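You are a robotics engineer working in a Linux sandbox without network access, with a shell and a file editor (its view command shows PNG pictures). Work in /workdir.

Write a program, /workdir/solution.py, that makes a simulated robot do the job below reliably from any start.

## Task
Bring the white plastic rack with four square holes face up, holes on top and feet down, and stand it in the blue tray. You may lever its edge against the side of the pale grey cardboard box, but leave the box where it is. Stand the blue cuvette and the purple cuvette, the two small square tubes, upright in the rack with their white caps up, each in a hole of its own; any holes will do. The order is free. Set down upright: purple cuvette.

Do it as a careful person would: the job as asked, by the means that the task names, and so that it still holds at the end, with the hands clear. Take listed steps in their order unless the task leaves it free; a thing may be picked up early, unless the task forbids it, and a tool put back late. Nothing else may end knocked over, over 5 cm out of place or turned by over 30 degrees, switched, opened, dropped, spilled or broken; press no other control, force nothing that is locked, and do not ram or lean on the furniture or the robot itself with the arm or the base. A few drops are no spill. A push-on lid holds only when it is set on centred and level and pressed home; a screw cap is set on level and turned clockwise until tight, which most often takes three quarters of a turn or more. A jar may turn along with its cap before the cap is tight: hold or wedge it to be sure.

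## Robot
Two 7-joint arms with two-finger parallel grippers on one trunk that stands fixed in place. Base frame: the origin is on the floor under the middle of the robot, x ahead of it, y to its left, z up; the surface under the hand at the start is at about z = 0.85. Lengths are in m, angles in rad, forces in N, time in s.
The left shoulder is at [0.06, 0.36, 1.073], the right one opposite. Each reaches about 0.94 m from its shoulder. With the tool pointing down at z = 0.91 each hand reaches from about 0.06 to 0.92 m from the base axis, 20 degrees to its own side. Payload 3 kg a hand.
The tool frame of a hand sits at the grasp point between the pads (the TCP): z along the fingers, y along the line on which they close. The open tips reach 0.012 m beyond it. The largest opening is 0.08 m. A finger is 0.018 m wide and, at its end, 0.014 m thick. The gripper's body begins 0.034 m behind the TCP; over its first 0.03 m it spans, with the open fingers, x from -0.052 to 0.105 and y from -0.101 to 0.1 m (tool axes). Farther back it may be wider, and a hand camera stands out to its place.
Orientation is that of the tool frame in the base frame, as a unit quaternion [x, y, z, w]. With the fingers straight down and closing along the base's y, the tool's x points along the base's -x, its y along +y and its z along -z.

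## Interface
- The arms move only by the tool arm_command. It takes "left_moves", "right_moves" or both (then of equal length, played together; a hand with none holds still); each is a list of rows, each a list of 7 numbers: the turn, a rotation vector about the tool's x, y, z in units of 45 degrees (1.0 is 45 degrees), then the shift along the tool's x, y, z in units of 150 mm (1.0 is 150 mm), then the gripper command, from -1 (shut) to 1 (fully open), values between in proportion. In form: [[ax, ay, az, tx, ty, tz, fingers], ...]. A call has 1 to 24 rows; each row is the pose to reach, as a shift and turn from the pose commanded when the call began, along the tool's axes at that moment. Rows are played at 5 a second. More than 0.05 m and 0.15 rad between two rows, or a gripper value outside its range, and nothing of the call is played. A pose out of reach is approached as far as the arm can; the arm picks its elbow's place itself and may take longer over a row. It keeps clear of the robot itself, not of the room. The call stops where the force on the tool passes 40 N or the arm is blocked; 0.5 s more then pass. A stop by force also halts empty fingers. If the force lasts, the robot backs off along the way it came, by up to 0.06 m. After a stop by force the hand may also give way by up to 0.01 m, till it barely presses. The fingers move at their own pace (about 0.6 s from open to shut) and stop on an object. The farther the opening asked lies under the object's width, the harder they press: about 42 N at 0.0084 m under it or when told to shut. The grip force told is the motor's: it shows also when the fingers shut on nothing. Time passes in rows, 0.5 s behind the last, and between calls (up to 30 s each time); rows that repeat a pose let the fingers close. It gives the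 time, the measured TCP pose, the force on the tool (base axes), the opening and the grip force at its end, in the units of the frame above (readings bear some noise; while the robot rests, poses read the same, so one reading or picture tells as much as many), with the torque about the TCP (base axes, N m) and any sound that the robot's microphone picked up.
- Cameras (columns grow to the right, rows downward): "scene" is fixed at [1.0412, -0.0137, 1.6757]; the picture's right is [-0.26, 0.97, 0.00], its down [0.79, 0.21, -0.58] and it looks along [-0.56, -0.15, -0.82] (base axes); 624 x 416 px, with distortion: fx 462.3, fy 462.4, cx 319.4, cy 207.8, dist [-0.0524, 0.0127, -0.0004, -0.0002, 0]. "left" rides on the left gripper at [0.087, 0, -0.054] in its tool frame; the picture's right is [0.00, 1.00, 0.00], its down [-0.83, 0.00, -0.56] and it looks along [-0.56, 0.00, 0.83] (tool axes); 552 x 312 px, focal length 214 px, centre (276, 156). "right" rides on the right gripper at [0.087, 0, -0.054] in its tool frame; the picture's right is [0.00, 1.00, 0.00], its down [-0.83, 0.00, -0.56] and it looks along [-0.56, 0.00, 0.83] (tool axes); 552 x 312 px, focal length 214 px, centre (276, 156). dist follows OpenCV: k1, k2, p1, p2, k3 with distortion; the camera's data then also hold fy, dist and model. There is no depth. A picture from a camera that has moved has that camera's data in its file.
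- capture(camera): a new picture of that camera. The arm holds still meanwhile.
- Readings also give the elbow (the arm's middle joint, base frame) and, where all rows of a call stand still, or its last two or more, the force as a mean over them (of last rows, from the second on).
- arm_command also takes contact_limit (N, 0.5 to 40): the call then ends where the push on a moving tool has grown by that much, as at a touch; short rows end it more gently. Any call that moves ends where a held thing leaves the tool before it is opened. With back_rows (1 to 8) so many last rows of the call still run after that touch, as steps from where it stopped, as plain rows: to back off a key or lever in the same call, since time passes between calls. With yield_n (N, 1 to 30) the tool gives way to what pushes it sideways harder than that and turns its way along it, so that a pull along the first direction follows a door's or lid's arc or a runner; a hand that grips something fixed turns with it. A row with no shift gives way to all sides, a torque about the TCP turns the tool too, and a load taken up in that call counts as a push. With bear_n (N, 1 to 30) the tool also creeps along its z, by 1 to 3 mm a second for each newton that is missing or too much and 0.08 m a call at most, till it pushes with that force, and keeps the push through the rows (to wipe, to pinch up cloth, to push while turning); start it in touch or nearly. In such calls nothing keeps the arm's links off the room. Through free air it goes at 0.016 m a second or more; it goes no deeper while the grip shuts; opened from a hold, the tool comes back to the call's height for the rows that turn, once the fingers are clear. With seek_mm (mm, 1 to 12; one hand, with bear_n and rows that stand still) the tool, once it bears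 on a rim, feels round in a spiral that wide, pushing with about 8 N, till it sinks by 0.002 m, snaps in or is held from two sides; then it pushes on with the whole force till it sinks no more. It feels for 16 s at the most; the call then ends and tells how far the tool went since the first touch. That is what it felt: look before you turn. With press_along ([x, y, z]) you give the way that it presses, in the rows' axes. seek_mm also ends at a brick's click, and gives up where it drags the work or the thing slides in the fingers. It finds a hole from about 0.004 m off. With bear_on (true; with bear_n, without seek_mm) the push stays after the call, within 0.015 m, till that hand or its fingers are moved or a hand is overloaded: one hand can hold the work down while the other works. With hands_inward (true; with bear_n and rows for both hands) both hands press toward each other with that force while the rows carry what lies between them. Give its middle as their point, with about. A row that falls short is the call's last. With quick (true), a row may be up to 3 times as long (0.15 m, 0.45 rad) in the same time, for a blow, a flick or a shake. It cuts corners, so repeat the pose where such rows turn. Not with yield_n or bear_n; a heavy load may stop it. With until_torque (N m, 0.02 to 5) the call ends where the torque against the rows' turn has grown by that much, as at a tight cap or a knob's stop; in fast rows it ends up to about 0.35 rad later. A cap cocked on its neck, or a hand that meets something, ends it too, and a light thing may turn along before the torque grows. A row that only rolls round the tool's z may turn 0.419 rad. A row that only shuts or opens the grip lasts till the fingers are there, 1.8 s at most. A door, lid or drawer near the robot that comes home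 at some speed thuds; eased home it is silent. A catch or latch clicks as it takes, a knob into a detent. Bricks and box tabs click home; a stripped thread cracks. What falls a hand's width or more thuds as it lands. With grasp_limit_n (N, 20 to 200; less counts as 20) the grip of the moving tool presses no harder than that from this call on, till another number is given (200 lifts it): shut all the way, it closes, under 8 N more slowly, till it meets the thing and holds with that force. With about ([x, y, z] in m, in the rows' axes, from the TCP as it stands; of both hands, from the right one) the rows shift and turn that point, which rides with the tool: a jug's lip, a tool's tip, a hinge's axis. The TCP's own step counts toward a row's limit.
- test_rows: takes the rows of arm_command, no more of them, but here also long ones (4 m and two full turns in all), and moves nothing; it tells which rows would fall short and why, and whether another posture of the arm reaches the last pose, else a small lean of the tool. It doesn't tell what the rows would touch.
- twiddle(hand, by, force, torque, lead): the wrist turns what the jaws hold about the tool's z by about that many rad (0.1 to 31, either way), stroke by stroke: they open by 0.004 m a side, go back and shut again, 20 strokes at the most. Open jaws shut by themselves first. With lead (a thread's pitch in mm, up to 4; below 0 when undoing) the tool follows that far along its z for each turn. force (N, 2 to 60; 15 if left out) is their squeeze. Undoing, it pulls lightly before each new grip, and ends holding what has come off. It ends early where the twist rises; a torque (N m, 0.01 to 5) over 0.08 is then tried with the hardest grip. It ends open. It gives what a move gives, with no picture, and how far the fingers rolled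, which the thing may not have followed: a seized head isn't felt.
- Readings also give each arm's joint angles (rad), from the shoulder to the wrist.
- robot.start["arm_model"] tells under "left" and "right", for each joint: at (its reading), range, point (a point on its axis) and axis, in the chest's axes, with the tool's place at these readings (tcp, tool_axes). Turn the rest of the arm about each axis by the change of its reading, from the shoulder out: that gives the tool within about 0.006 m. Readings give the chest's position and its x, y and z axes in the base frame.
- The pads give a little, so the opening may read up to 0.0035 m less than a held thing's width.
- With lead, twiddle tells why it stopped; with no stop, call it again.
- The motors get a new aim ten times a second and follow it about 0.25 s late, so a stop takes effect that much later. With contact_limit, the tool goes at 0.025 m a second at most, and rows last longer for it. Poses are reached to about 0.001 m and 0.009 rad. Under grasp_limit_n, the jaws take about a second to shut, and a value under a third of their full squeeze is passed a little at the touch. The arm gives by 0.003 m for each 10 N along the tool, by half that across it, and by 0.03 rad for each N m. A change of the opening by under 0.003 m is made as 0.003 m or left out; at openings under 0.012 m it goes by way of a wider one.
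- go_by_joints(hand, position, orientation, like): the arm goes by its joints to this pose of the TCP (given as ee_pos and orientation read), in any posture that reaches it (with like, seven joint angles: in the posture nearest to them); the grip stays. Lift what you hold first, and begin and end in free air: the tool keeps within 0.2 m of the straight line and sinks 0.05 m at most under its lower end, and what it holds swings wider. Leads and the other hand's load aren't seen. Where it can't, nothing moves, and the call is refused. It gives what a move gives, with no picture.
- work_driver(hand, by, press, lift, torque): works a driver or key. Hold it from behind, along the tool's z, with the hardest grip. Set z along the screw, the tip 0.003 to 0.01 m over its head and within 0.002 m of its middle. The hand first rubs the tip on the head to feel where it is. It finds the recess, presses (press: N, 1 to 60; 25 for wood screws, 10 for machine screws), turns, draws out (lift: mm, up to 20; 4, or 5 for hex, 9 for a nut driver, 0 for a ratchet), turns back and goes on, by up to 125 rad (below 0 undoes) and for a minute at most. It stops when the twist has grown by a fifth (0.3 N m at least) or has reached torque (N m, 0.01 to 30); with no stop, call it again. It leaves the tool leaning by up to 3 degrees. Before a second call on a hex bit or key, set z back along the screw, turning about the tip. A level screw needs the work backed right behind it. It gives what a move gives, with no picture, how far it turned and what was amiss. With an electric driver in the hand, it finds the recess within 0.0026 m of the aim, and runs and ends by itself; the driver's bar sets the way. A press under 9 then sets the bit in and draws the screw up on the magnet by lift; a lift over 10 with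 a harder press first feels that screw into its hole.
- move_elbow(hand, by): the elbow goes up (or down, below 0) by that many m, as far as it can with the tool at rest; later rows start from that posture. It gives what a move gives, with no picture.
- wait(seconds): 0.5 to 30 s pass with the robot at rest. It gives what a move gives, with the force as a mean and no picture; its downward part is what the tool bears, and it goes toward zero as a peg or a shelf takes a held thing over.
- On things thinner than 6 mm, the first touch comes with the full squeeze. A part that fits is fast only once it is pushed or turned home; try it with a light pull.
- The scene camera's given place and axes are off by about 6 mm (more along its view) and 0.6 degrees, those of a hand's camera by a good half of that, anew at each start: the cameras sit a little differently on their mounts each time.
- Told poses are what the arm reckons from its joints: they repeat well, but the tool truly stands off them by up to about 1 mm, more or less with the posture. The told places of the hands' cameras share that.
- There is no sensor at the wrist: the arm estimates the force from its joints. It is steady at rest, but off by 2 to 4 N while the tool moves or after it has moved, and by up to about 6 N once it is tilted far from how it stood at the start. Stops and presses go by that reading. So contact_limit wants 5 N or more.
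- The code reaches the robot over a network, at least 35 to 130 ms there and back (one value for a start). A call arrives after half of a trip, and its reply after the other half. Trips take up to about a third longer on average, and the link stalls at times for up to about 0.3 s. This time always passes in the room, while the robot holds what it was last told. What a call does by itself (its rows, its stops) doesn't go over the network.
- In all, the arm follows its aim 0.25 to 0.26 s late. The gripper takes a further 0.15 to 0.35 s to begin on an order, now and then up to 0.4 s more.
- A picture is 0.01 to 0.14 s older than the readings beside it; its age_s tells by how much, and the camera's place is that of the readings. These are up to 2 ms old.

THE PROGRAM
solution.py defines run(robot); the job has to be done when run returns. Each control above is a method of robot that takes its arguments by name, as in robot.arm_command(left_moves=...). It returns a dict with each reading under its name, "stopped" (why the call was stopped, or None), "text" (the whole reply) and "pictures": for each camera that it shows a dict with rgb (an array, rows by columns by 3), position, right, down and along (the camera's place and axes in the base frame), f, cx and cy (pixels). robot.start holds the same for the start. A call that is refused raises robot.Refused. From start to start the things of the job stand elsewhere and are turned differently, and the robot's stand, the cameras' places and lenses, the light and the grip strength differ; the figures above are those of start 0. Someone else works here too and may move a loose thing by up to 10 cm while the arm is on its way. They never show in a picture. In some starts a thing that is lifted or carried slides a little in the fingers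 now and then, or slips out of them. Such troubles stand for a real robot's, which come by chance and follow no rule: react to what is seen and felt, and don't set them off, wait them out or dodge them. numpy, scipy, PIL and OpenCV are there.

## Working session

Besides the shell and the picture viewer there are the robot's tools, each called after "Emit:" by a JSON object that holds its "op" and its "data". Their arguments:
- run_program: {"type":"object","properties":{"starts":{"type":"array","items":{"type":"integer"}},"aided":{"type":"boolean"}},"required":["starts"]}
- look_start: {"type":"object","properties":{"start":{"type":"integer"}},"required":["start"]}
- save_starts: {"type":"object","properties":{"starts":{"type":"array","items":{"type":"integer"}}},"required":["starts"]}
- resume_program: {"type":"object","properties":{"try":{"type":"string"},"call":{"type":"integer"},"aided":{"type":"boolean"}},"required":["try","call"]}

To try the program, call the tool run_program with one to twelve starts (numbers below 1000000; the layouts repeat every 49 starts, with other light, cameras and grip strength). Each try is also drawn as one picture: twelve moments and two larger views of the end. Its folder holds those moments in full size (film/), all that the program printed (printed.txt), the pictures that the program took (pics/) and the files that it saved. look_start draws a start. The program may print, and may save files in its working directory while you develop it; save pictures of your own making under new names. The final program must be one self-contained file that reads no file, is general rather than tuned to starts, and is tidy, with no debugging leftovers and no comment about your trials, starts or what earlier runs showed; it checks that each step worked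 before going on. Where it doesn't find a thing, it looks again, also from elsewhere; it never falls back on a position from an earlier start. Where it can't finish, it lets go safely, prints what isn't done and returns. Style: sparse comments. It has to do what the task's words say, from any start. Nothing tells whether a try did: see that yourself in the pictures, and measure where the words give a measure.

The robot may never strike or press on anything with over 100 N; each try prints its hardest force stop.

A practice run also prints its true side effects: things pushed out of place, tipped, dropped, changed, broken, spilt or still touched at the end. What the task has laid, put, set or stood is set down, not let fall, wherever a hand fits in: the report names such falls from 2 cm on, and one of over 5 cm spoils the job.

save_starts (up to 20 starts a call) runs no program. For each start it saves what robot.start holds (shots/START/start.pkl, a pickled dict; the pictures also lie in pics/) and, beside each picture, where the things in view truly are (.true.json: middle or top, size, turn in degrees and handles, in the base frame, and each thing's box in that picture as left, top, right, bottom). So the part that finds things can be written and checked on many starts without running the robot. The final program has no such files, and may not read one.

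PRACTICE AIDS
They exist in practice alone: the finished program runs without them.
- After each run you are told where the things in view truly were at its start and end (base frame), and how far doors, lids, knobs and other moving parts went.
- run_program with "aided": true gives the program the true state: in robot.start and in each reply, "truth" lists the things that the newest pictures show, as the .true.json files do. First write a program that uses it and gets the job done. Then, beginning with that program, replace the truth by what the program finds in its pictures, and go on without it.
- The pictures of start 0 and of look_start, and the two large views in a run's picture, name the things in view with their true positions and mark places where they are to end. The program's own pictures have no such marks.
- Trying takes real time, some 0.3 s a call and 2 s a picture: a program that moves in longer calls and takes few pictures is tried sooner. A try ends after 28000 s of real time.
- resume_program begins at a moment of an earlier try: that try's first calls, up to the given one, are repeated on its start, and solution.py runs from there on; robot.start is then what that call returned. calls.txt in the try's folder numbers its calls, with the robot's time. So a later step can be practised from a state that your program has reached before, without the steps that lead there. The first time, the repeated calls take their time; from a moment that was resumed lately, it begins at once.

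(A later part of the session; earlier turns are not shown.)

```bash
cd /workdir; cat parts/a_geo.py parts/b_shapes.py parts/c_vision.py
```

```text
"""Stands the cuvette rack in the tray and both cuvettes in the rack."""
import copy
import itertools

import cv2
import numpy as np
from scipy.spatial.transform import Rotation

TABLE = 0.85
X, Y, Z = np.eye(3)
rad = np.radians


class Setback(Exception):
    """A step did not work out; the scene has to be looked at anew."""


# ---------------------------------------------------------------- geometry

def rot(vector):
    return Rotation.from_rotvec(np.reshape(vector, (-1, 3))).as_matrix().reshape(np.shape(vector) + (3,))


def rotvec(matrix):
    return Rotation.from_matrix(matrix.reshape(-1, 3, 3)).as_rotvec().reshape(matrix.shape[:-1])


def frame(R=np.eye(3), p=(0, 0, 0)):
    R, p = np.asarray(R, float), np.asarray(p, float)
    T = np.zeros(np.broadcast_shapes(R.shape[:-2], p.shape[:-1]) + (4, 4))
    T[..., :3, :3], T[..., :3, 3], T[..., 3, 3] = R, p, 1
    return T


def inv(T):
    return np.linalg.inv(T)


def apply(T, points):
    return points @ np.swapaxes(T[..., :3, :3], -1, -2) + T[..., None, :3, 3]


def shifted(T, by):
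    return frame(T[..., :3, :3], T[..., :3, 3] + by)


def nudged(T, step):
    """T shifted by step[:3] and turned about its own origin by step[3:], both in the outer axes."""
    return frame(rot(step[..., 3:]) @ T[..., :3, :3], T[..., :3, 3] + step[..., :3])


def change(A, B):
    """The step that nudges A to B."""
    return np.concatenate([B[..., :3, 3] - A[..., :3, 3],
                           rotvec(B[..., :3, :3] @ np.swapaxes(A[..., :3, :3], -1, -2))], -1)


def norm(v):
    return np.linalg.norm(v, axis=-1)


def unit(v):
    return v / np.maximum(norm(v), 1e-12)[..., None]


def swing(a, b):
    """The shortest turn that takes direction a to direction b."""
    axis = np.cross(a, b)
    return rot(unit(axis) * np.arctan2(norm(axis), np.sum(a * b, -1))[..., None])


def block(x, y, z):
    """A box between the given bounds in mm, as middle and half size in m."""
    bounds = np.array([b if np.ndim(b) else (-b, b) for b in (x, y, z)]) / 1000
    return np.concatenate([bounds.mean(1), np.abs(bounds[:, 1] - bounds[:, 0]) / 2])


SIGNS = np.array(list(itertools.product((-1, 1), repeat=3)))


def corners(blocks):
    return (blocks[:, None, :3] + blocks[:, None, 3:] * SIGNS).reshape(-1, 3)


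def pierced(eye, points, blocks):
    """Whether the segment from the eye to each point passes through one of the blocks."""
    ray = (points - eye)[:, None]
    ray = np.where(np.abs(ray) < 1e-9, 1e-9, ray)
    a = (blocks[:, :3] - blocks[:, 3:] - eye) / ray
    b = (blocks[:, :3] + blocks[:, 3:] - eye) / ray
    enter, leave = np.minimum(a, b).max(2), np.maximum(a, b).min(2)
    return ((enter < leave) & (enter < 1) & (leave > 0)).any(1)


def gaps(poses, blocks, obstacles):
    """For each pose, a lower bound of the distance between the carried blocks and the (pose, blocks) obstacles."""
    flat = poses.reshape(-1, 4, 4)
    least = np.full(len(flat), 0.1)
    span = norm(corners(blocks)).max()
    for place, solids in obstacles:
        M = inv(place) @ flat
        reach = norm(np.maximum(np.abs(M[:, None, :3, 3] - solids[:, :3]) - solids[:, 3:], 0)).min(1)
        close = np.flatnonzero(reach < span + 0.1)
        for part in np.array_split(close, len(close) // 500 + 1):
            own = np.swapaxes(M[part, :3, :3], 1, 2)
            mixed = np.cross(np.eye(3)[:, None], own[:, None]).reshape(-1, 9, 3)
            axes = np.swapaxes(unit(np.concatenate([own * 0 + np.eye(3), own, mixed + 1e-6], 1)), 1, 2)
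            apart = np.abs((apply(M[part], blocks[:, :3]) @ axes)[:, :, None] - (solids[:, :3] @ axes)[:, None])
            apart -= (blocks[:, 3:] @ np.abs(own @ axes))[:, :, None] + (solids[:, 3:] @ np.abs(axes))[:, None]
            least[part] = np.minimum(least[part], apart.max(3).min((1, 2)))
    return least.reshape(poses.shape[:-2])


def distances(points, obstacles):
    """How far each point is from the nearest obstacle."""
    return np.min([norm(np.maximum(np.abs(apply(inv(place), points)[..., None, :] - solids[:, :3]) - solids[:, 3:], 0))
                   .min(-1) for place, solids in obstacles], 0)


# ---------------------------------------------------------------- the things

WHITE, TRAY_BLUE, BLUE, PURPLE, TAPE, PALE, DARK = range(7)
HOLES = (-0.051, -0.017, 0.017, 0.051)
HOLE_FLOOR = -0.004
RACK_TOP = 0.010
TRAY_FLOOR = TABLE + 0.004
TUBE_END = 0.026
TUBE_SIDE = 0.0064
TUBES = ("purple", "blue")


def edge(middle, along, half, face_a, face_b, out, tone, step):
    """Sample points of an edge that shows while just one of its two faces is turned to the eye."""
    count = max(2, round(2 * half / step))
    at = (np.arange(count) + 0.5) / count * 2 - 1
    return [np.concatenate([middle + along * half * s, along, face_a, face_b, out, [tone]]) for s in at]


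def outline(solid, tone, step, trim, skip=0 * X):
    samples = []
    for i in range(3):
        for a, b in itertools.product((-1, 1), repeat=2):
            A, B = a * np.eye(3)[(i + 1) % 3], b * np.eye(3)[(i + 2) % 3]
            if solid[3 + i] > 0.003 and max(A @ skip, B @ skip) < 0.5:
                samples += edge(solid[:3] + (A + B) * solid[3:], np.eye(3)[i], solid[3 + i] - trim,
                                A, B, A + B, tone, step)
    return samples


class Shape:
    """Solids hide and collide, samples trace the edges; probes (point in mm, tone) serve the first search,
    which puts the first probe at the given levels over the bench."""

    def __init__(self, solids, samples, probes, levels, grid, rolls, noise):
        self.solids = np.array(solids)
        samples = np.array(samples)
        self.point, self.along, self.face_a, self.face_b, self.out = np.split(samples[:, :15], 5, 1)
        self.tone = samples[:, 15].astype(int)
        self.probes = [(np.array(p) / 1000, tone) for p, tone in probes]
        self.levels, self.grid, self.rolls, self.noise = levels, grid, rolls, noise
        self.corners = corners(self.solids)
        self.size = norm(self.corners).max()


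def rack_shape():
    solids = [block(68.5, 16, 10)] + [block((s * 68.3, s * 75.8), 36, (-10, -5.3)) for s in (-1, 1)]
    samples = [s for solid in solids for s in outline(solid, WHITE, 0.006, 0.002)]
    for x in HOLES:
        for side in (X, -X, Y, -Y):
            samples += edge(x * X + RACK_TOP * Z + side * 0.00785, np.cross(Z, side), 0.006,
                            Z, 0 * Z, -side, WHITE, 0.004)
    probes = [((x, 0, 0), PALE) for x in (-64, -34, 0, 34, 64)]
    probes += [((x, y, 0), DARK) for x in (-40, 20) for y in (-34, 34)]
    return Shape(solids, samples, probes, (0.010, 0.022), 0.007, 16, 1.0)


def tube_shape(tone):
    samples = outline(block((-25.7, 7.3), 5.8, 5.8), tone, 0.003, 0.001, skip=X)
    samples += outline(block((19, 25.7), 6.3, 6.3), WHITE, 0.003, 0.001, skip=-X)
    for side in (Y, -Y, Z, -Z):
        across = np.cross(X, side)
        samples += edge(0.0073 * X + 0.0058 * side, across, 0.005, side, 0 * Z, X, tone, 0.003)
        samples += edge(0.019 * X + 0.0063 * side, across, 0.005, side, 0 * Z, -X, WHITE, 0.003)
    probes = [((0, 0, 0), tone), ((22, 0, 0), PALE), ((-10, 0, 0), tone), ((-20, 0, 0), tone), ((15, 0, 0), PALE)]
    return Shape([block(26, 6.4, 6.4)], samples, probes, (0.007, 0.012, 0.019, 0.027, 0.036), 0.003, 4, 1.2)


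def tray_shape():
    solids = [block(110, 70, (-8, -4))]
    solids += [block((s * 106, s * 110), 70, 8) for s in (-1, 1)]
    solids += [block(110, (s * 66, s * 70), 8) for s in (-1, 1)]
    samples = []
    for side, reach, half in ((X, 0.11, 0.056), (-X, 0.11, 0.056), (Y, 0.07, 0.096), (-Y, 0.07, 0.096)):
        samples += edge(side * reach + 0.0075 * Z, np.cross(Z, side), half, Z, 0 * Z, side, TRAY_BLUE, 0.006)
    probes = [((x, y, 0), TRAY_BLUE) for x in (-90, -50, 0, 50, 90) for y in (-50, 0, 50)]
    return Shape(solids, samples, probes, (0.008,), 0.008, 0, 2.5)


def box_shape():
    solid = block(90, 69.8, 60)
    probes = [((x, 0, 60), TAPE) for x in (0, -80, -40, 40, 80)]
    probes += [((x, y, 60), PALE) for x in (-80, 80) for y in (-60, 60)]
    return Shape([solid], outline(solid, WHITE, 0.008, 0.004), probes, (0.120,), 0.008, 0, 1.0)


SHAPES = {"box": box_shape(), "tray": tray_shape(), "rack": rack_shape(),
          "purple": tube_shape(PURPLE), "blue": tube_shape(BLUE)}


def finger_blocks(width):
    gap = width * 500
    return np.array([b for s in (-1, 1) for b in (
        block(9, (s * gap, s * (gap + 14.5)), (-5, 12)),
        block(10.5, (s * (gap + 7), s * (gap + 21)), (-14, -5)),
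        block(11, (s * (gap + 7), s * (gap + 27)), (-36, -14)))])


PALM = np.array([
    block(24, 104, (-60, -34)), block(32, 104, (-105, -60)), block(48, 104, (-165, -105)),
    block((-53, -30), 16, (-80, -44)), block((30, 85), 8, (-100, -65)),
    block((72, 95), 14, (-80, -47)), block((90, 107), 14, (-80, -60))])
PAD = 0.005 * Z


# ---------------------------------------------------------------- seeing

CONTRAST = np.array([0.2, 0.35, 0.45, 0.5])
BLOOM = np.array([0.2, 0.5, 0.0, 0.0])


def ramp(value, low, high):
    return np.clip((value - low) / (high - low), 0, 1)


def lookup(image, uv):
    """Bilinear samples of an image at any array of pixel positions."""
    flat = np.clip(uv, -5, 2000).reshape(-1, 2).astype(np.float32)
    padded = np.pad(flat, ((0, 1024 - len(flat) % 1024), (0, 0))).reshape(-1, 1024, 2)
    values = cv2.remap(image, padded, None, cv2.INTER_LINEAR, borderMode=cv2.BORDER_REPLICATE)
    return values.reshape((-1,) + image.shape[2:])[:len(flat)].reshape(uv.shape[:-1] + image.shape[2:])


class View:
    """A picture of a hand's camera, with a map for each tone that the things show."""

    def __init__(self, hand, picture, tool, width):
        self.hand, self.tool = hand, tool
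        axes = np.array([picture["right"], picture["down"], picture["along"]]).T
        self.told = frame(Rotation.from_matrix(axes).as_matrix(), picture["position"])
        self.f, self.centre = picture["f"], np.array([picture["cx"], picture["cy"]]) - 0.5
        self.rgb = np.asarray(picture["rgb"], np.float32)[..., :3]
        self.free = np.zeros(self.rgb.shape[:2], np.float32)
        self.free[3:-3, 3:-3] = 1
        self.free = self.without(self.free, finger_blocks(width), inv(self.told) @ tool, 0.002)
        self.tones = self.tone_maps()
        self.edge_tones = self.tones[..., :4].copy()
        self.soft_tones = cv2.GaussianBlur(self.edge_tones, (0, 0), 1.3)

    def tone_maps(self):
        rgb = cv2.GaussianBlur(self.rgb, (0, 0), 0.6)
        high, low = rgb.max(2), rgb.min(2)
        grey = rgb[(high - low < 0.22 * high) & (high < 235) & (low > 25)]
        if len(grey) < 500:
            grey = np.full((1, 3), 70.0)
        cast = np.median(grey / grey.mean(1, keepdims=True), 0)
        bench = float(np.clip(np.percentile(grey.mean(1), 30), 40, 100))
        r, g, b = np.moveaxis(rgb / cast.astype(np.float32), 2, 0)
        blueness = ramp((b - r) / (b + r + 0.4 * bench), 0.06, 0.2)
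        pale = ramp(r / bench, 1.45, 2.0) * (1 - blueness)
        return np.dstack([
            r / 255,
            ramp((b - r) / bench, 0.15, 1.15),
            blueness * (1 - 0.8 * ramp(r / bench, 0.7, 1.5)),
            ramp((np.minimum(r, b) - g) / (g + 0.5 * bench), 0.03, 0.2),
            ramp((r - b) / (r + b + 0.4 * bench), 0.08, 0.2) * ramp(g / bench, 1.0, 1.4),
            pale,
            1 - pale]).astype(np.float32)

    def pixels(self, points):
        return self.centre + self.f * points[..., :2] / np.maximum(points[..., 2:], 0.01)

    def without(self, mask, solids, M, margin):
        mask = mask.copy()
        for solid in solids + np.repeat([0, margin], 3):
            points = apply(M, corners(solid[None]))
            if points[:, 2].max() > 0.02:
                cv2.fillConvexPoly(mask, cv2.convexHull(np.round(self.pixels(points)).astype(np.int32)), 0)
        return mask

    def nearest(self, uv):
        rows, columns = self.free.shape
        return np.clip(uv[..., 1] + 0.5, 0, rows - 1).astype(int), np.clip(uv[..., 0] + 0.5, 0, columns - 1).astype(int)

    def trace(self, shape, M, pick=slice(None)):
        """Edge samples of a shape at poses M in the camera's frame: points, outward normals, which show."""
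        R = M[..., :3, :3]
        sight = -np.einsum("...ji,...j->...i", R, M[..., :3, 3])[..., None, :] - shape.point[pick]
        shows = (np.sum(sight * shape.face_a[pick], -1) > 0) != (np.sum(sight * shape.face_b[pick], -1) > 0)
        plane = np.cross(shape.along[pick], sight)
        plane *= np.sign(np.sum(plane * shape.out[pick], -1))[..., None]
        points = apply(M, shape.point[pick])
        return points, unit(plane @ np.swapaxes(R[..., :2, :], -1, -2)), shows & (points[..., 2] > 0.03)

    def match(self, shape, M, others, reach):
        """Looks along the normal of each visible edge sample for the edge in the picture."""
        points, normal, shows = self.trace(shape, M)
        uv = self.pixels(points)
        shows &= lookup(self.free, uv) > 0.99
        beside = points + np.pad(normal, ((0, 0), (0, 1))) * points[:, 2:] * 1.5 / self.f
        back = inv(M)
        plain = ~shape.face_b.any(1) | (len(shape.solids) == 1)
        shows &= plain | ~pierced(back[:3, 3], apply(back, beside * 3), shape.solids)
        for other, place in others:
            back = inv(place)
            shows &= ~pierced(back[:3, 3], apply(back, points * 0.98), other.solids + [0, 0, 0, .001, .001, .001])
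        index = np.flatnonzero(shows)
        uv, normal = uv[index], normal[index]
        at = np.arange(-reach - 1.5, reach + 1.6, 0.25)
        line = uv[:, None] + at[:, None] * normal[:, None]
        side = 0.7 * normal[:, None, ::-1] * [1, -1]
        colour = (lookup(self.rgb, line + side) + lookup(self.rgb, line - side)) / 2
        tone = np.take_along_axis(lookup(self.edge_tones, line), shape.tone[index, None, None], 2)[..., 0]
        slope = norm(colour[:, 8:] - colour[:, :-8])[:, 1:-1]
        before, here, after = slope[:, :-2], slope[:, 1:-1], slope[:, 2:]
        drop = (tone[:, :-12] - tone[:, 12:]) / CONTRAST[shape.tone[index]][:, None]
        strength = ramp(drop, 0.1, 1) * ((here >= before) & (here > after) & (here > 10))
        best = np.argmax(strength * here ** 0.3 * np.exp(-(at[6:-6] / reach) ** 2), 1)
        row = np.arange(len(index))
        before, here, after = before[row, best], here[row, best], after[row, best]
        offset = at[6:-6][best] + 0.125 * (after - before) / np.maximum(2 * here - before - after, 1e-6)
        return index, uv + np.clip(offset, -reach, reach)[:, None] * normal, normal, strength[row, best]

    def misses(self, shape, M, matched):
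        """Pixel distances of the matched samples from their edges, and their slope in the camera's frame."""
        index, found, normal, _ = matched
        points = apply(M, shape.point[index])
        depth = np.maximum(points[:, 2:], 0.01)
        slope = np.hstack([normal, -np.sum(normal * points[:, :2], 1, keepdims=True) / depth]) * self.f / depth
        miss = np.sum((self.pixels(points) - found) * normal, 1) + BLOOM[shape.tone[index]]
        return miss, points, slope

    def edge_support(self, shape, M, pick):
        """A quick, tolerant measure of how well each of many poses explains the picture: sum and count."""
        points, normal, shows = self.trace(shape, M, pick)
        uv, tone = self.pixels(points), shape.tone[pick]
        inner, outer = self.nearest(uv - 1.8 * normal), self.nearest(uv + 1.8 * normal)
        shows &= self.free[outer] > 0
        drop = (self.soft_tones[inner + (tone,)] - self.soft_tones[outer + (tone,)]) / CONTRAST[tone]
        return (np.tanh(0.6 * drop) * shows).sum(-1), shows.sum(-1)
```

```bash
cd /workdir; cat parts/d_scene.py parts/e_arm.py
```

```text
def spread(shift, turn, flat=False):
    """Standard deviations of a pose; a flat thing keeps its height and its lean."""
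    return np.array([shift, shift, 0.0003 if flat else shift, 0.003 if flat else turn, 0.003 if flat else turn, turn])


def directions(count):
    k = np.arange(count) + 0.5
    height, around = 1 - 2 * k / count, k * np.pi * (3 - 5 ** 0.5)
    return np.column_stack([around, np.arcsin(height)])


class Scene:
    """Where the things lie, and how the hands' cameras sit on their mounts."""

    def __init__(self):
        self.pose = {}
        self.mount = {"left": np.eye(4), "right": np.eye(4)}
        self.random = np.random.default_rng(0)

    def camera(self, view):
        return view.told @ self.mount[view.hand]

    def floor(self, point):
        if "tray" in self.pose and (np.abs(apply(inv(self.pose["tray"]), point[None])[0, :2]) < (0.106, 0.066)).all():
            return TRAY_FLOOR
        return TABLE

    def flattened(self, name, T):
        """The pose laid flat on the bench or in the tray, if it is that close to it."""
        axis = T[:3, np.argmax(np.abs(T[2, :3]))]
        axis = axis * np.sign(axis[2])
        flat = frame(swing(axis, Z) @ T[:3, :3], T[:3, 3])
        floor = TABLE if name in ("box", "tray") else self.floor(T[:3, 3])
        gap = apply(flat, SHAPES[name].corners)[:, 2].min() - floor
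        if name in TUBES:
            close = abs(gap) < 0.003 and abs(T[:3, 0] @ flat[:3, 0]) > np.cos(rad(5))
        else:
            close = abs(gap) < 0.003 and axis[2] > np.cos(rad(2.5))
        return shifted(flat, -gap * Z) if close or name in ("box", "tray") else None

    def is_flat(self, name, T):
        flat = self.flattened(name, T)
        return flat is not None and norm(change(T, flat)[3:]) < 0.02 and abs(T[2, 3] - flat[2, 3]) < 0.0015

    def matches(self, name, poses, view, camera, reach):
        back = inv(camera)
        others = [(SHAPES[n], back @ T) for n, T in {**self.pose, **poses}.items() if n != name]
        return view.match(SHAPES[name], back @ poses[name], others, reach)

    def adjust(self, views, poses, spreads, reaches, calibrate=False):
        """Fits poses, and if asked the camera's mount, to the edges in the views."""
        names, hand = list(poses), views[0].hand
        mount = self.mount[hand]
        sigma = np.concatenate([spreads[n] for n in names] + [spread(0.003, 0.006) if calibrate else spread(1e-5, 1e-5)]
                               + [spread(0.0004, 0.001) if len(views) > 1 else spread(1e-5, 1e-5)] * len(views))
        state = np.zeros((len(sigma) // 6, 6))
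        if calibrate:
            state[len(names)], mount = change(np.eye(4), mount), np.eye(4)

        def current():
            return ({n: nudged(poses[n], state[i]) for i, n in enumerate(names)},
                    [v.told @ nudged(mount, state[len(names)] + own) for v, own in zip(views, state[len(names) + 1:])])

        for reach in reaches:
            now, cameras = current()
            found = [(k, i, self.matches(n, now, v, cameras[k], reach))
                     for k, v in enumerate(views) for i, n in enumerate(names)]
            for _ in range(3):
                now, cameras = current()
                normal, pull = np.diag(sigma ** -2.0), state.ravel() / sigma ** 2
                for k, i, matched in found:
                    shape, T, camera = SHAPES[names[i]], now[names[i]], cameras[k]
                    miss, points, slope = views[k].misses(shape, inv(camera) @ T, matched)
                    outer = slope @ camera[:3, :3].T
                    J = np.zeros((len(miss),) + state.shape)
                    J[:, i] = np.hstack([outer, np.cross(apply(camera, points) - T[:3, 3], outer)])
                    J[:, len(names)] = J[:, len(names) + 1 + k] = -np.hstack([slope, np.cross(points, slope)])
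                    J = J.reshape(len(miss), len(sigma))
                    weight = matched[3] / (1 + (miss / (0.3 * reach)) ** 2) ** 2 / (0.5 * shape.noise) ** 2
                    normal += J.T @ (J * weight[:, None])
                    pull += J.T @ (miss * weight)
                state -= np.linalg.solve(normal, pull).reshape(state.shape)
        if calibrate:
            self.mount[hand] = nudged(mount, state[len(names)])
        return current()[0]

    def fit(self, name, T, views, sigma, reaches=(5, 3, 2)):
        return self.adjust(views, {name: T}, {name: sigma}, reaches)[name]

    def quality(self, name, T, views):
        """The share of a thing's visible edges that the views bear out, and how many samples are visible."""
        shape, good, count = SHAPES[name], 0.0, 0
        for view in views:
            camera = self.camera(view)
            matched = self.matches(name, {name: T}, view, camera, 2.5)
            miss = view.misses(shape, inv(camera) @ T, matched)[0]
            good += np.sum(ramp(matched[3], 0, 0.5) * (1 - ramp(np.abs(miss) / shape.noise, 0.7, 1.5)))
            count += len(miss)
        return good / (count + 3), count

    def likeness(self, views, masks, points, tone):
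        total, count = 0.15, 0.3
        for view, mask in zip(views, masks):
            seen = apply(inv(self.camera(view)), points)
            at = view.nearest(view.pixels(seen))
            usable = mask[at] * (seen[..., 2] > 0.03)
            total, count = total + view.tones[at + (tone,)] * usable, count + usable
        return total / count

    def masks(self, views, names):
        masks = [view.free for view in views]
        for name in names:
            if name in self.pose:
                masks = [v.without(m, SHAPES[name].solids, inv(self.camera(v)) @ self.pose[name], 0.002)
                         for v, m in zip(views, masks)]
        return masks

    def rough_poses(self, name, views):
        """Poses at which the views show the thing's tones."""
        shape = SHAPES[name]
        masks = self.masks(views, [] if name == "box" else ["box", "rack"] if name == "tray" else ["box"])
        axes = np.arange(0.28, 1.02, shape.grid), np.arange(-0.62, 0.26, shape.grid), TABLE + np.array(shape.levels)
        grid = np.stack(np.meshgrid(*axes), -1).reshape(-1, 3)
        anchor, tone = shape.probes[0]
        like = self.likeness(views, masks, grid, tone)
        if name == "rack":
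            around = [self.likeness(views, masks, grid + 0.04 * d, DARK) for d in (X, -X, Y, -Y)]
            like = like * ramp(np.mean(around, 0), 0.1, 0.4)
        order = np.argsort(-like)[:1500]
        grid = grid[order[like[order] > 0.56]]
        angles = np.column_stack([rad(np.arange(0, 360, 6)), np.zeros(60)])
        if shape.rolls:
            angles = np.vstack([angles, directions(700 if name == "rack" else 260)])
        turns = Rotation.from_euler("ZY", angles).as_matrix()
        if name == "rack":
            turns = turns[turns[:, 2, 0] > -0.06]
        scores = sum(self.likeness(views, masks, grid[:, None] + turns @ (point - anchor), tone)
                     for point, tone in shape.probes)
        lowest = grid[:, None, 2] + np.minimum(turns[:, 2] @ (shape.probes[1][0] - anchor), -0.022 * turns[:, 2, 0])
        if name in TUBES:
            scores = scores * (lowest > TABLE + 0.002)
        i, j = np.unravel_index(np.argsort(-scores, None)[:700], scores.shape)
        poses = frame(turns[j], grid[i] - turns[j] @ anchor)
        period = np.pi / 2 if name in TUBES else 2 * np.pi
        rolls = frame(rot(np.outer(np.arange(max(shape.rolls, 1)) * period / max(shape.rolls, 1), X)))
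        return (poses[:, None] @ rolls).reshape(-1, 4, 4)

    def support(self, name, poses, views):
        shape = SHAPES[name]
        pick = self.random.permutation(len(shape.point))[:150] if len(poses) > 3000 else slice(None)
        sums = [np.concatenate([view.edge_support(shape, inv(self.camera(view)) @ part, pick)
                                for part in np.array_split(poses, len(poses) // 1000 + 1)], 1) for view in views]
        total, count = np.sum(sums, 0)
        return total / (count + 12 * len(views))

    def distinct(self, name, poses, scores, count):
        kept, shape = [], SHAPES[name]
        for T in poses[np.argsort(-scores)[:600]]:
            if not any(norm(T[:3, 3] - U[:3, 3]) < 0.12 * shape.size and abs(T[:3, 0] @ U[:3, 0]) > 0.985
                       and T[:3, 2] @ U[:3, 2] > 0.85 for U in kept):
                kept.append(T)
            if len(kept) == count:
                break
        return np.array(kept)

    def settle(self, name, T, views):
        """The best fit near a rough pose, flat if the views allow it, with its quality."""
        shape = SHAPES[name]
        free = self.fit(name, T, views, spread(0.006, 0.006 / shape.size, not shape.rolls), (5, 3, 2, 2))
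        share, count = self.quality(name, free, views)
        flat = self.flattened(name, free)
        if flat is not None:
            flat = self.fit(name, flat, views, spread(0.004, 0.1, True), (3, 2))
            flat_share, flat_count = self.quality(name, flat, views)
            if flat_share > share - (0.12 if name in TUBES else 0.06):
                return flat, flat_share, flat_count
        return free, share, count

    def seek(self, name, views):
        """Searches the whole bench for a thing: its pose and quality, or None."""
        shape = SHAPES[name]
        poses = self.rough_poses(name, views)
        if not len(poses):
            return None
        poses = self.distinct(name, poses, self.support(name, poses, views), 12)
        for scale in (0.004, 0.003, 0.002, 0.001):
            scale *= 0.6 if name in TUBES else 1
            sigma = spread(scale, scale / shape.size) * (1 if shape.rolls else np.array([1, 1, 0, 0, 0, 1]))
            steps = self.random.normal(size=(len(poses), 40, 6)) * sigma
            steps[:, 0] = 0
            tried = nudged(np.repeat(poses, 40, 0), steps.reshape(-1, 6))
            scores = self.support(name, tried, views).reshape(-1, 40)
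            poses = tried.reshape(-1, 40, 4, 4)[np.arange(len(poses)), scores.argmax(1)]
        poses = list(self.distinct(name, poses, scores.max(1), 4))
        if name == "rack":
            poses += [T @ frame(rot(np.pi * X)) for T in poses[:2]]
        fits = [self.settle(name, T, views) for T in poses]
        return max(fits, key=lambda fit: fit[1] * fit[2] / (fit[2] + 10 * len(views)))

    def calibrate(self, views, trust=False):
        """Fits the camera's mount, and unless they are trusted the things' places too, to views of a still scene."""
        spreads = {n: spread(0.0007, 0.003) if trust else spread(0.005, 0.1, self.is_flat(n, T))
                   for n, T in self.pose.items()}
        poses = self.adjust(views, self.pose, spreads, (7, 5, 3, 2, 2), calibrate=True)
        if not trust:
            self.pose = poses

    def polish(self, name, T, views, sigma):
        """Climbs to the best supported pose nearby by random trials."""
        poses = T[None]
        for scale in (1, 0.6, 0.3, 0.15):
            steps = self.random.normal(size=(480, 6)) * sigma * scale
            steps[:len(poses)] = 0
            tried = nudged(np.resize(poses, (480, 4, 4)), steps)
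            poses = tried[np.argsort(-self.support(name, tried, views))[:8]]
        return poses[0]

    def refit(self, name, view):
        """A thing's pose as one more view has it, with its quality."""
        T, shape = self.pose[name], SHAPES[name]
        flat = self.is_flat(name, T)
        sigma = spread(0.003, 0.003 / shape.size, True) if flat else spread(0.0015, 0.03)
        near = self.fit(name, T, [view], sigma, (4, 2.5, 2))
        result = (near,) + self.quality(name, near, [view])
        if result[1] < 0.75 and result[2] > 15:
            far = self.fit(name, self.polish(name, T, [view], sigma * (2 if flat else 1)), [view], sigma, (3, 2))
            other = (far,) + self.quality(name, far, [view])
            if other[1] > result[1] + 0.1 and other[2] > 0.7 * result[2]:
                result = other
        return result

    def in_hand(self, name, grip, view):
        """A held thing's pose in the tool's frame, with its quality; it can only slide along the pads."""
        local = Scene()
        local.mount, view = self.mount, copy.copy(view)
        view.told = inv(view.tool) @ view.told
        kept = np.array([0.0012, 0.0012, 0.0012, 0.01, 0.015, 0.01])
        near = local.fit(name, grip, [view], kept, (5, 3, 2))
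        result = (near,) + local.quality(name, near, [view])
        if result[1] < 0.8:
            slid = np.array([0.004, 0.0008, 0.004, 0.005, 0.12, 0.005])
            far = local.fit(name, local.polish(name, grip, [view], slid), [view], slid, (4, 2.5, 2))
            other = (far,) + local.quality(name, far, [view])
            if other[1] > result[1] + 0.08 and other[2] > 0.6 * result[2]:
                result = other
        return result


# ---------------------------------------------------------------- the arms

DOWN = np.diag([-1.0, 1.0, -1.0])
LINK_RADIUS = 0.075


def pointing(point, yaw=0.0, tilt=0.0):
    """The tool at a point, turned by yaw about the vertical and tilted forward, in degrees."""
    return frame(rot(rad(yaw) * Z) @ rot(-rad(tilt) * Y) @ DOWN, point)


def yaw_and_lean(T):
    lean = swing(-Z, T[..., :3, 2])
    twist = np.swapaxes(lean, -1, -2) @ T[..., :3, :3] @ DOWN
    return np.arctan2(twist[..., 1, 0], twist[..., 0, 0]), (rotvec(lean)[..., None, :] @ twist)[..., 0, :]


def between(A, B, shares, long_way=False):
    """Poses from A to B that turn about the vertical, the short or the long way, while their lean changes evenly."""
    (yaw, lean), (end_yaw, end_lean) = yaw_and_lean(A), yaw_and_lean(B)
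    turn = (end_yaw - yaw + np.pi) % (2 * np.pi) - np.pi
    if long_way:
        turn -= np.copysign(2 * np.pi, turn)
    s = np.asarray(shares)[:, None]
    R = rot((yaw + s * turn) * Z) @ rot(lean + s * (end_lean - lean)) @ DOWN
    return frame(R, A[:3, 3] + s * (B[:3, 3] - A[:3, 3]))


def spaced(start, path, step, turn):
    """The path with poses added or left out, so that rows are about evenly long."""
    path = np.concatenate([start[None], path])
    steps = change(path[:-1], path[1:])
    lengths = np.maximum(np.maximum(norm(steps[:, :3]) / step, norm(steps[:, 3:]) / turn), 1e-9)
    ends = np.cumsum(lengths)
    at = np.linspace(0, ends[-1], int(ends[-1]) + 2)[1:]
    i = np.minimum(np.searchsorted(ends, at), len(ends) - 1)
    return nudged(path[i], steps[i] * (1 - (ends[i] - at) / lengths[i])[:, None])


class Arm:
    """The kinematics of one arm, for many postures at a time."""

    def __init__(self, model, chest):
        self.at, self.limits = np.array(model["at"]), np.array(model["range"])
        self.limits[3, 0] = max(self.limits[3, 0], 0.55)
        self.points = apply(chest, np.array(model["point"]))
        self.axes = unit(np.array(model["axis"]) @ chest[:3, :3].T)
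        self.tool = chest @ frame(rot(rotvec(np.array(model["tool_axes"]).T)), model["tcp"])

    def forward(self, q):
        turns = rot((q - self.at)[..., None] * self.axes)
        moves = frame(turns, self.points - (turns @ self.points[..., None])[..., 0])
        for i in range(1, 7):
            moves[:, i] = moves[:, i - 1] @ moves[:, i]
        R = moves[..., :3, :3]
        points = (R @ self.points[..., None])[..., 0] + moves[..., :3, 3]
        return moves[:, 6] @ self.tool, points, (R @ self.axes[..., None])[..., 0]

    def solve(self, goals, q, rounds):
        """Steps from postures q toward the goals, easing away from the joints' ends; the postures and their misses."""
        low, high = self.limits.T
        for _ in range(rounds):
            tool, points, axes = self.forward(q)
            miss = change(tool, goals) * [1, 1, 1, 0.3, 0.3, 0.3]
            miss *= np.minimum(1, 0.12 / np.maximum(norm(miss), 1e-9))[:, None]
            J = np.concatenate([np.cross(axes, tool[:, None, :3, 3] - points), 0.3 * axes], 2)
            ease = np.maximum(low + 0.4 - q, 0) - np.maximum(q - high + 0.4, 0)
            give = np.where(np.minimum(q - low, high - q) < 0.01, 0.1, 1.0)[..., None] * J
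            ease *= 0.4
            rest = miss - np.sum(J * ease[..., None], 1)
            step = give @ np.linalg.solve(np.swapaxes(J, 1, 2) @ give + 2e-4 * np.eye(6), rest[..., None])
            q = np.clip(q + ease + step[..., 0], low, high)
        return q, norm(change(self.forward(q)[0], goals) * [1, 1, 1, 0.3, 0.3, 0.3])

    def margin(self, q, miss):
        low, high = self.limits.T
        return np.where(miss < 0.004, np.minimum(q - low, high - q).min(-1), -1)

    def reach(self, goals):
        """An easy posture for each goal, and how far it stays from the joints' ends (below 0: out of reach)."""
        away = goals[:, :3, 3] - 0.2 * goals[:, :3, 2] - self.points[0]
        q = np.tile([0, 0.1, 0, 2.0, 0, 1.2, 0], (len(goals), 1))
        q[:, 0] = np.arctan2(away[:, 1], away[:, 0]) * self.axes[0, 2]
        roll = (yaw_and_lean(goals)[0] - yaw_and_lean(self.forward(q)[0])[0]) * -self.axes[0, 2]
        middle = self.limits[6].mean()
        q[:, 6] = (roll - middle + np.pi) % (2 * np.pi) - np.pi + middle
        q, miss = self.solve(goals, np.clip(q, *self.limits.T), 22)
        return q, self.margin(q, miss)

    def follow(self, paths, q):
        """Postures along several paths of equal length, and each path's least margin."""
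        q, postures, margins = np.tile(q, (len(paths), 1)), [], []
        for k in range(paths.shape[1]):
            q, miss = self.solve(paths[:, k], q, 3)
            postures.append(q)
            margins.append(self.margin(q, miss))
        return np.stack(postures, 1), np.stack(margins, 1)

    def link_gaps(self, q, obstacles):
        points = self.forward(q.reshape(-1, 7))[1]
        links = points[:, None, 3] + np.linspace(0, 1, 5)[:, None] * (points[:, None, 4] - points[:, None, 3])
        return (distances(links, obstacles).min(1) - LINK_RADIUS).reshape(q.shape[:-1])
```

```bash
cd /workdir; cat parts/f_hands.py dev/hooks.py dev/build.sh
```

```text
# ---------------------------------------------------------------- moving

PARKED = {"left": pointing((0.35, 0.45, 1.3)), "right": pointing((0.38, -0.48, 1.2))}
BENCH = (frame(p=(0.6, 0, TABLE)), block(1500, 1500, (-100, 0))[None])
OPEN = 0.08


def other(hand):
    return "left" if hand == "right" else "right"


def backed(tool, by):
    return shifted(tool, -by * tool[..., :3, 2])


def bonus(value, enough):
    return np.minimum(value / enough, 1)


class Hands:
    """The robot's two hands: what they hold, where they can go and how they get there."""

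    def __init__(self, robot, scene):
        self.robot, self.scene, self.now = robot, scene, robot.start
        chest = frame(np.array(self.now["chest axes"]).T, self.now["chest position"])
        self.arms = {hand: Arm(self.now["arm_model"][hand], chest) for hand in PARKED}
        self.opening = {hand: OPEN for hand in PARKED}
        self.held = {}

    def tool(self, hand):
        return frame(Rotation.from_quat(self.now[hand + "_orientation"]).as_matrix(), self.now[hand + "_ee_pos"])

    def width(self, hand):
        return self.now[hand + "_width"]

    def joints(self, hand):
        return np.array(self.now[hand + "_joint angles"])

    def capture(self, hand):
        return View(hand, self.robot.capture(camera=hand)["pictures"][hand], self.tool(hand), self.width(hand))

    def rows(self, hand, base, path):
        local = inv(base) @ path
        fingers = np.full(len(path), np.clip(self.opening[hand] / 0.04 - 1, -1, 1))
        return np.column_stack([rotvec(local[:, :3, :3]) / rad(45), local[:, :3, 3] / 0.15, fingers])

    def play(self, hand, path, **options):
        """Plays poses as rows; why it stopped early, or None."""
        base = self.tool(hand)
        while len(path):
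            rows = self.rows(hand, base, path[:24])
            rows = rows[:max(1, np.cumprod(norm(rows[:, :3]) < 3.6).sum())]
            self.now = self.robot.arm_command(**{hand + "_moves": rows.tolist()}, **options)
            self.check_grip(hand)
            if self.now["stopped"]:
                return self.now["stopped"]
            base, path = path[len(rows) - 1], path[len(rows):]
        return None

    def check_grip(self, hand):
        if hand in self.held and self.width(hand) < 0.006:
            name = self.held.pop(hand)[0]
            self.opening[hand] = 0.03
            raise Setback(f"the {name} has left the fingers")

    def slide(self, hand, goal, step=0.02, **options):
        return self.play(hand, spaced(self.tool(hand), goal[None], step, 0.1), **options)

    def trim(self, hand, goal, within=0.0005):
        for _ in range(3):
            miss = change(self.tool(hand), goal)
            if norm(miss[:3]) < within and norm(miss[3:]) < 8 * within:
                return
            self.slide(hand, goal)
        if norm(change(self.tool(hand), goal)[:3]) > 0.004:
            raise Setback("the hand falls short of its goal")

    def set_fingers(self, hand, opening, **options):
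        self.opening[hand] = opening
        self.play(hand, np.array([self.tool(hand)] * 4), **options)

    def floors(self):
        tray = [(self.scene.pose["tray"], SHAPES["tray"].solids[:1])] if "tray" in self.scene.pose else []
        return [BENCH] + tray

    def obstacles(self, hand, without=()):
        """The things, the other hand, and the bench's left part, where the instrument stands."""
        pose = self.scene.pose
        things = [(T, SHAPES[n].solids[n == "tray":]) for n, T in pose.items() if n not in without]
        edge_y = max(0.08, pose["tray"][1, 3] + 0.135) if "tray" in pose else 0.21
        instrument = frame(p=(0.47, edge_y, TABLE)), block((0, 800), (0, 600), (0, 285))[None]
        partner = self.tool(other(hand)), np.vstack([PALM, finger_blocks(self.width(other(hand)))])
        return things + [instrument, partner]

    def bulk(self, hand, opening=None, load=None):
        """The blocks of a hand, and of its load if it has one, each with their pose in the tool's frame."""
        parts = [(np.eye(4), np.vstack([PALM, finger_blocks(self.width(hand) if opening is None else opening)]))]
        return parts + ([(load[1], SHAPES[load[0]].solids)] if load else [])

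    def rate(self, hand, tools, opening, obstacles):
        """How good each pose is for closing or opening the fingers there; -inf where it is not possible."""
        merit = np.full(len(tools), -np.inf)
        fingers = finger_blocks(opening)
        palm_gap = gaps(tools, PALM, obstacles + self.floors())
        i = np.flatnonzero((palm_gap > 0.004) & (gaps(tools, fingers, self.floors()) > 0.0003))
        way = np.array([backed(tools[i], by) for by in (0, 0.015, 0.03, 0.05)])
        finger_gap = gaps(way, fingers, obstacles).min(0)
        palm_gap = np.minimum(palm_gap[i], gaps(way[2:], PALM, obstacles + self.floors()).min(0))
        free = (finger_gap > 0.0015) & (palm_gap > 0.004)
        i, finger_gap, palm_gap = i[free], finger_gap[free], palm_gap[free]
        if len(i):
            q, margin = self.arms[hand].reach(tools[i])
            link_gap = self.arms[hand].link_gaps(q, obstacles + [BENCH])
            value = bonus(finger_gap, 0.008) + 2 * bonus(palm_gap, 0.02) + bonus(margin, 0.4) + bonus(link_gap, 0.05)
            merit[i] = np.where((margin > 0.06) & (link_gap > 0.005), value, -np.inf)
        return merit

    def route(self, hand, start, q, goal, then, bulk, obstacles):
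        """A clear way from start to goal from which the poses in then are in reach: path and last posture, or None."""
        paths, costs = [], []
        low, high = start[2, 3], goal[2, 3]
        for long_way in (False, True):
            line = between(start, goal, np.linspace(0, 1, 33), long_way)
            across = between(start, goal, np.clip(np.linspace(-1 / 6, 7 / 6, 33), 0, 1), long_way)
            paths.append(line)
            costs.append(0.4 * long_way)
            for rise, (path, knee) in itertools.product((0, 0.03, 0.07, 0.12, 0.19), ((across, 4), (line, 9))):
                path, top = path.copy(), max(low, high) + rise
                path[:, 2, 3] = np.interp(np.arange(33), (0, knee, 32 - knee, 32), (low, top, top, high))
                paths.append(path)
                costs.append(0.4 * long_way + 0.05 + 3 * rise)
        paths, obstacles = np.array(paths), obstacles + self.floors()
        gap = np.min([gaps(paths @ place, blocks, obstacles) for place, blocks in bulk], 0)
        clear = gap.min(1) > min(0.012, gap[0, 0] - 0.001, gap[0, -1] - 0.001)
        if not clear.any():
            return None
        paths, costs, gap = paths[clear], np.array(costs)[clear], gap[clear]
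        postures, margins = self.arms[hand].follow(np.concatenate([paths, np.tile(then, (len(paths), 1, 1, 1))], 1), q)
        link_gap = self.arms[hand].link_gaps(postures, obstacles)
        merit = 3 * bonus(gap, 0.04).mean(1) + 2 * bonus(gap.min(1), 0.025) + bonus(margins.min(1), 0.2) - costs
        merit[(margins[:, 2:].min(1) < 0) | (margins[:, 32:].min(1) < 0.02) | (link_gap[:, 2:].min(1) < 0)] = -np.inf
        best = np.argmax(merit)
        return (paths[best, 1:], postures[best, -1]) if np.isfinite(merit[best]) else None

    def in_reach(self, hand, path):
        path = path[np.unique(np.linspace(0, len(path) - 1, 24).round().astype(int))]
        try:
            reply = self.robot.test_rows(**{hand + "_moves": self.rows(hand, self.tool(hand), path).tolist()})
        except self.robot.Refused:
            return False
        return "fall short" not in reply["text"]

    def way_to(self, hand, goal, then=None, opening=None):
        """A path from where the hand is to the goal, which the robot confirms to be in reach, or None."""
        then = goal[None] if then is None else then
        found = self.route(hand, self.tool(hand), self.joints(hand), goal, then,
                           self.bulk(hand, opening, self.held.get(hand)), self.obstacles(hand))
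        return found[0] if found and self.in_reach(hand, np.concatenate([found[0], then])) else None

    def go(self, hand, path):
        careful = hand in self.held
        stopped = self.play(hand, spaced(self.tool(hand), path, 0.02 if careful else 0.035, 0.1 if careful else 0.13))
        if stopped:
            raise Setback(f"the arm was stopped: {stopped}")
        self.trim(hand, path[-1], 0.002)

    def travel(self, hand, goal):
        path = self.way_to(hand, goal)
        if path is not None:
            self.go(hand, path)
        return path is not None

    def rise(self, hand, height):
        tool = self.tool(hand)
        if tool[2, 3] < height - 0.01:
            self.slide(hand, shifted(tool, (height - tool[2, 3]) * Z), 0.03)

    def park(self, hand, afresh=False):
        """Takes a hand out of the way; afresh also brings the arm back into its easiest posture."""
        goal = PARKED[hand]
        if norm(change(self.tool(hand), goal)) > 0.03 and not self.travel(hand, goal):
            self.rise(hand, 1.25)
            afresh = True
        if afresh:
            self.now = self.robot.go_by_joints(
                hand=hand, position=goal[:3, 3].tolist(), like=self.arms[hand].reach(goal[None])[0][0].tolist(),
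                orientation=Rotation.from_matrix(goal[:3, :3]).as_quat().tolist())


# ================================================================ development hooks
import pickle as _pk, time as _tm, traceback as _tb
_log = open("log.txt", "w"); _dump = []; _J = {}
np.set_printoptions(precision=1, suppress=True, linewidth=220)
def L(*a):
    j = _J.get("job"); print("%6.1f c%03d" % (j.hands.now["t"] if j else 0, _J.get("n", 0)), *a, file=_log, flush=True)
_pr = print
def P(T): return "(%.1f %.1f %.1f|x %.2f %.2f %.2f z %.2f %.2f %.2f)" % (*(T[:3, 3] * 1000), *T[:3, 0], *T[:3, 2])
def D(A, B):
    d = change(A, B); return "d%s r%s" % (d[:3] * 1000, np.degrees(d[3:]))
_N = {'box': 'box of spare lamps', 'tray': 'blue specimen tray', 'rack': 'cuvette rack', 'purple': 'purple cuvette', 'blue': 'blue cuvette'}
def TR(name, T):
    t = _J.get("truth", {}).get(_N[name])
    return " ERR%s tilt%s" % ((T[:3, 3] - t["centre"]) * 1000, t["tilt"]) if t else ""
class _Robot:
    def __init__(s, r): s.r = r; s.start = r.start; s.Refused = r.Refused
    def __getattr__(s, k):
        def f(**kw):
            _J["n"] = _J.get("n", 0) + 1
            try: o = getattr(s.r, k)(**kw)
            except s.r.Refused as e: L("REFUSED", k, e); raise
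            if k == "capture": _J["truth"] = {t["name"]: t for t in o.get("truth", [])}
            elif k == "test_rows":
                if "short" in o["text"]: L("  test:", o["text"][:160])
            else:
                h = "left" if "left_moves" in kw or kw.get("hand") == "left" else "right"
                ex = {a: b for a, b in kw.items() if "moves" not in a and k == "arm_command"}
                extra = [l for l in o["text"].split("\n") if not l.startswith(("t:", "left_", "right_", "chest", "right joints", "left joints"))]
                if ex or o["stopped"] or extra or k != "arm_command":
                    L("  ", k, h, ex, "z%.4f" % o[h + "_ee_pos"][2], "w%.4f" % o[h + "_width"], o[h + "_finger_force"], o[h + "_ft_force"], extra)
            return o
        return f
def _wrap(cls, k, show):
    g = getattr(cls, k)
    def f(s, *a, **kw):
        t = _tm.process_time(); o = g(s, *a, **kw); m = show(s, o, *a, **kw)
        if m: L(k, m, "[%.1fs]" % (_tm.process_time() - t) if _tm.process_time() - t > 1 else "")
        return o
    setattr(cls, k, f)
def _cap(s, o, hand):
    _dump.append(dict(n=_J["n"], hand=hand, rgb=o.rgb.astype(np.uint8), told=o.told, tool=o.tool, width=s.width(hand), pose=dict(s.scene.pose), held=dict(s.held), mount=dict(s.scene.mount), truth=_J.get("truth")))
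_wrap(Hands, "capture", _cap)
_wrap(Scene, "seek", lambda s, o, n, v: f"{n} {len(v)}v " + (f"{P(o[0])} q{o[1]:.2f}/{o[2]}" + TR(n, o[0]) if o else "none"))
_wrap(Scene, "refit", lambda s, o, n, v: f"{n} {D(s.pose[n], o[0])} q{o[1]:.2f}/{o[2]}" + TR(n, o[0]) if o[2] > 15 else None)
_wrap(Scene, "in_hand", lambda s, o, n, g, v: f"{n} {P(o[0])} {D(g, o[0])} q{o[1]:.2f}/{o[2]}" + TR(n, v.tool @ o[0]))
_wrap(Job, "identify", lambda s, o, v: f"missing {o} " + " ".join(f"{n}:{s.scene.quality(n, T, v)[0]:.2f}" for n, T in s.scene.pose.items()) + f" undone {s.undone()}")
_wrap(Job, "calibrate", lambda s, o, v: " ".join(str(change(np.eye(4), m) * 1000) for m in s.scene.mount.values()))
_wrap(Job, "plan_pick", lambda s, o, h, n: f"{h} {n} at {P(s.scene.pose[n])} " + (f"tool {P(o[1])} grip {P(inv(o[1]) @ s.scene.pose[n])} open {o[2]:.3f}" if o else "NONE"))
_wrap(Job, "plan_place", lambda s, o, h: f"{h} {o[0]} {P(o[1])} tool {P(o[2][-1])} top {o[2][:, 2, 3].max():.3f}")
_wrap(Job, "lower", lambda s, o, h, p, b: "%.1f" % (o * 1000))
_wrap(Hands, "go", lambda s, o, h, p: None)
def print(*a, **k):
    if "file" in k: return _pr(*a, **k)
    L("PRINT", *a); _pr(*a)
def run(robot):
    job = _J["job"] = Job(_Robot(robot))
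    try: job.work()
    except Exception: L(_tb.format_exc()); _pr(_tb.format_exc()[-600:])
    _pk.dump((_dump, robot.start["arm_model"]), open("dump.pkl", "wb"))
cd /workdir; if [ "$1" = final ]; then cat parts/*.py > solution.py; else cat parts/*.py dev/hooks.py > solution.py; fi; python3 -m py_compile solution.py
```

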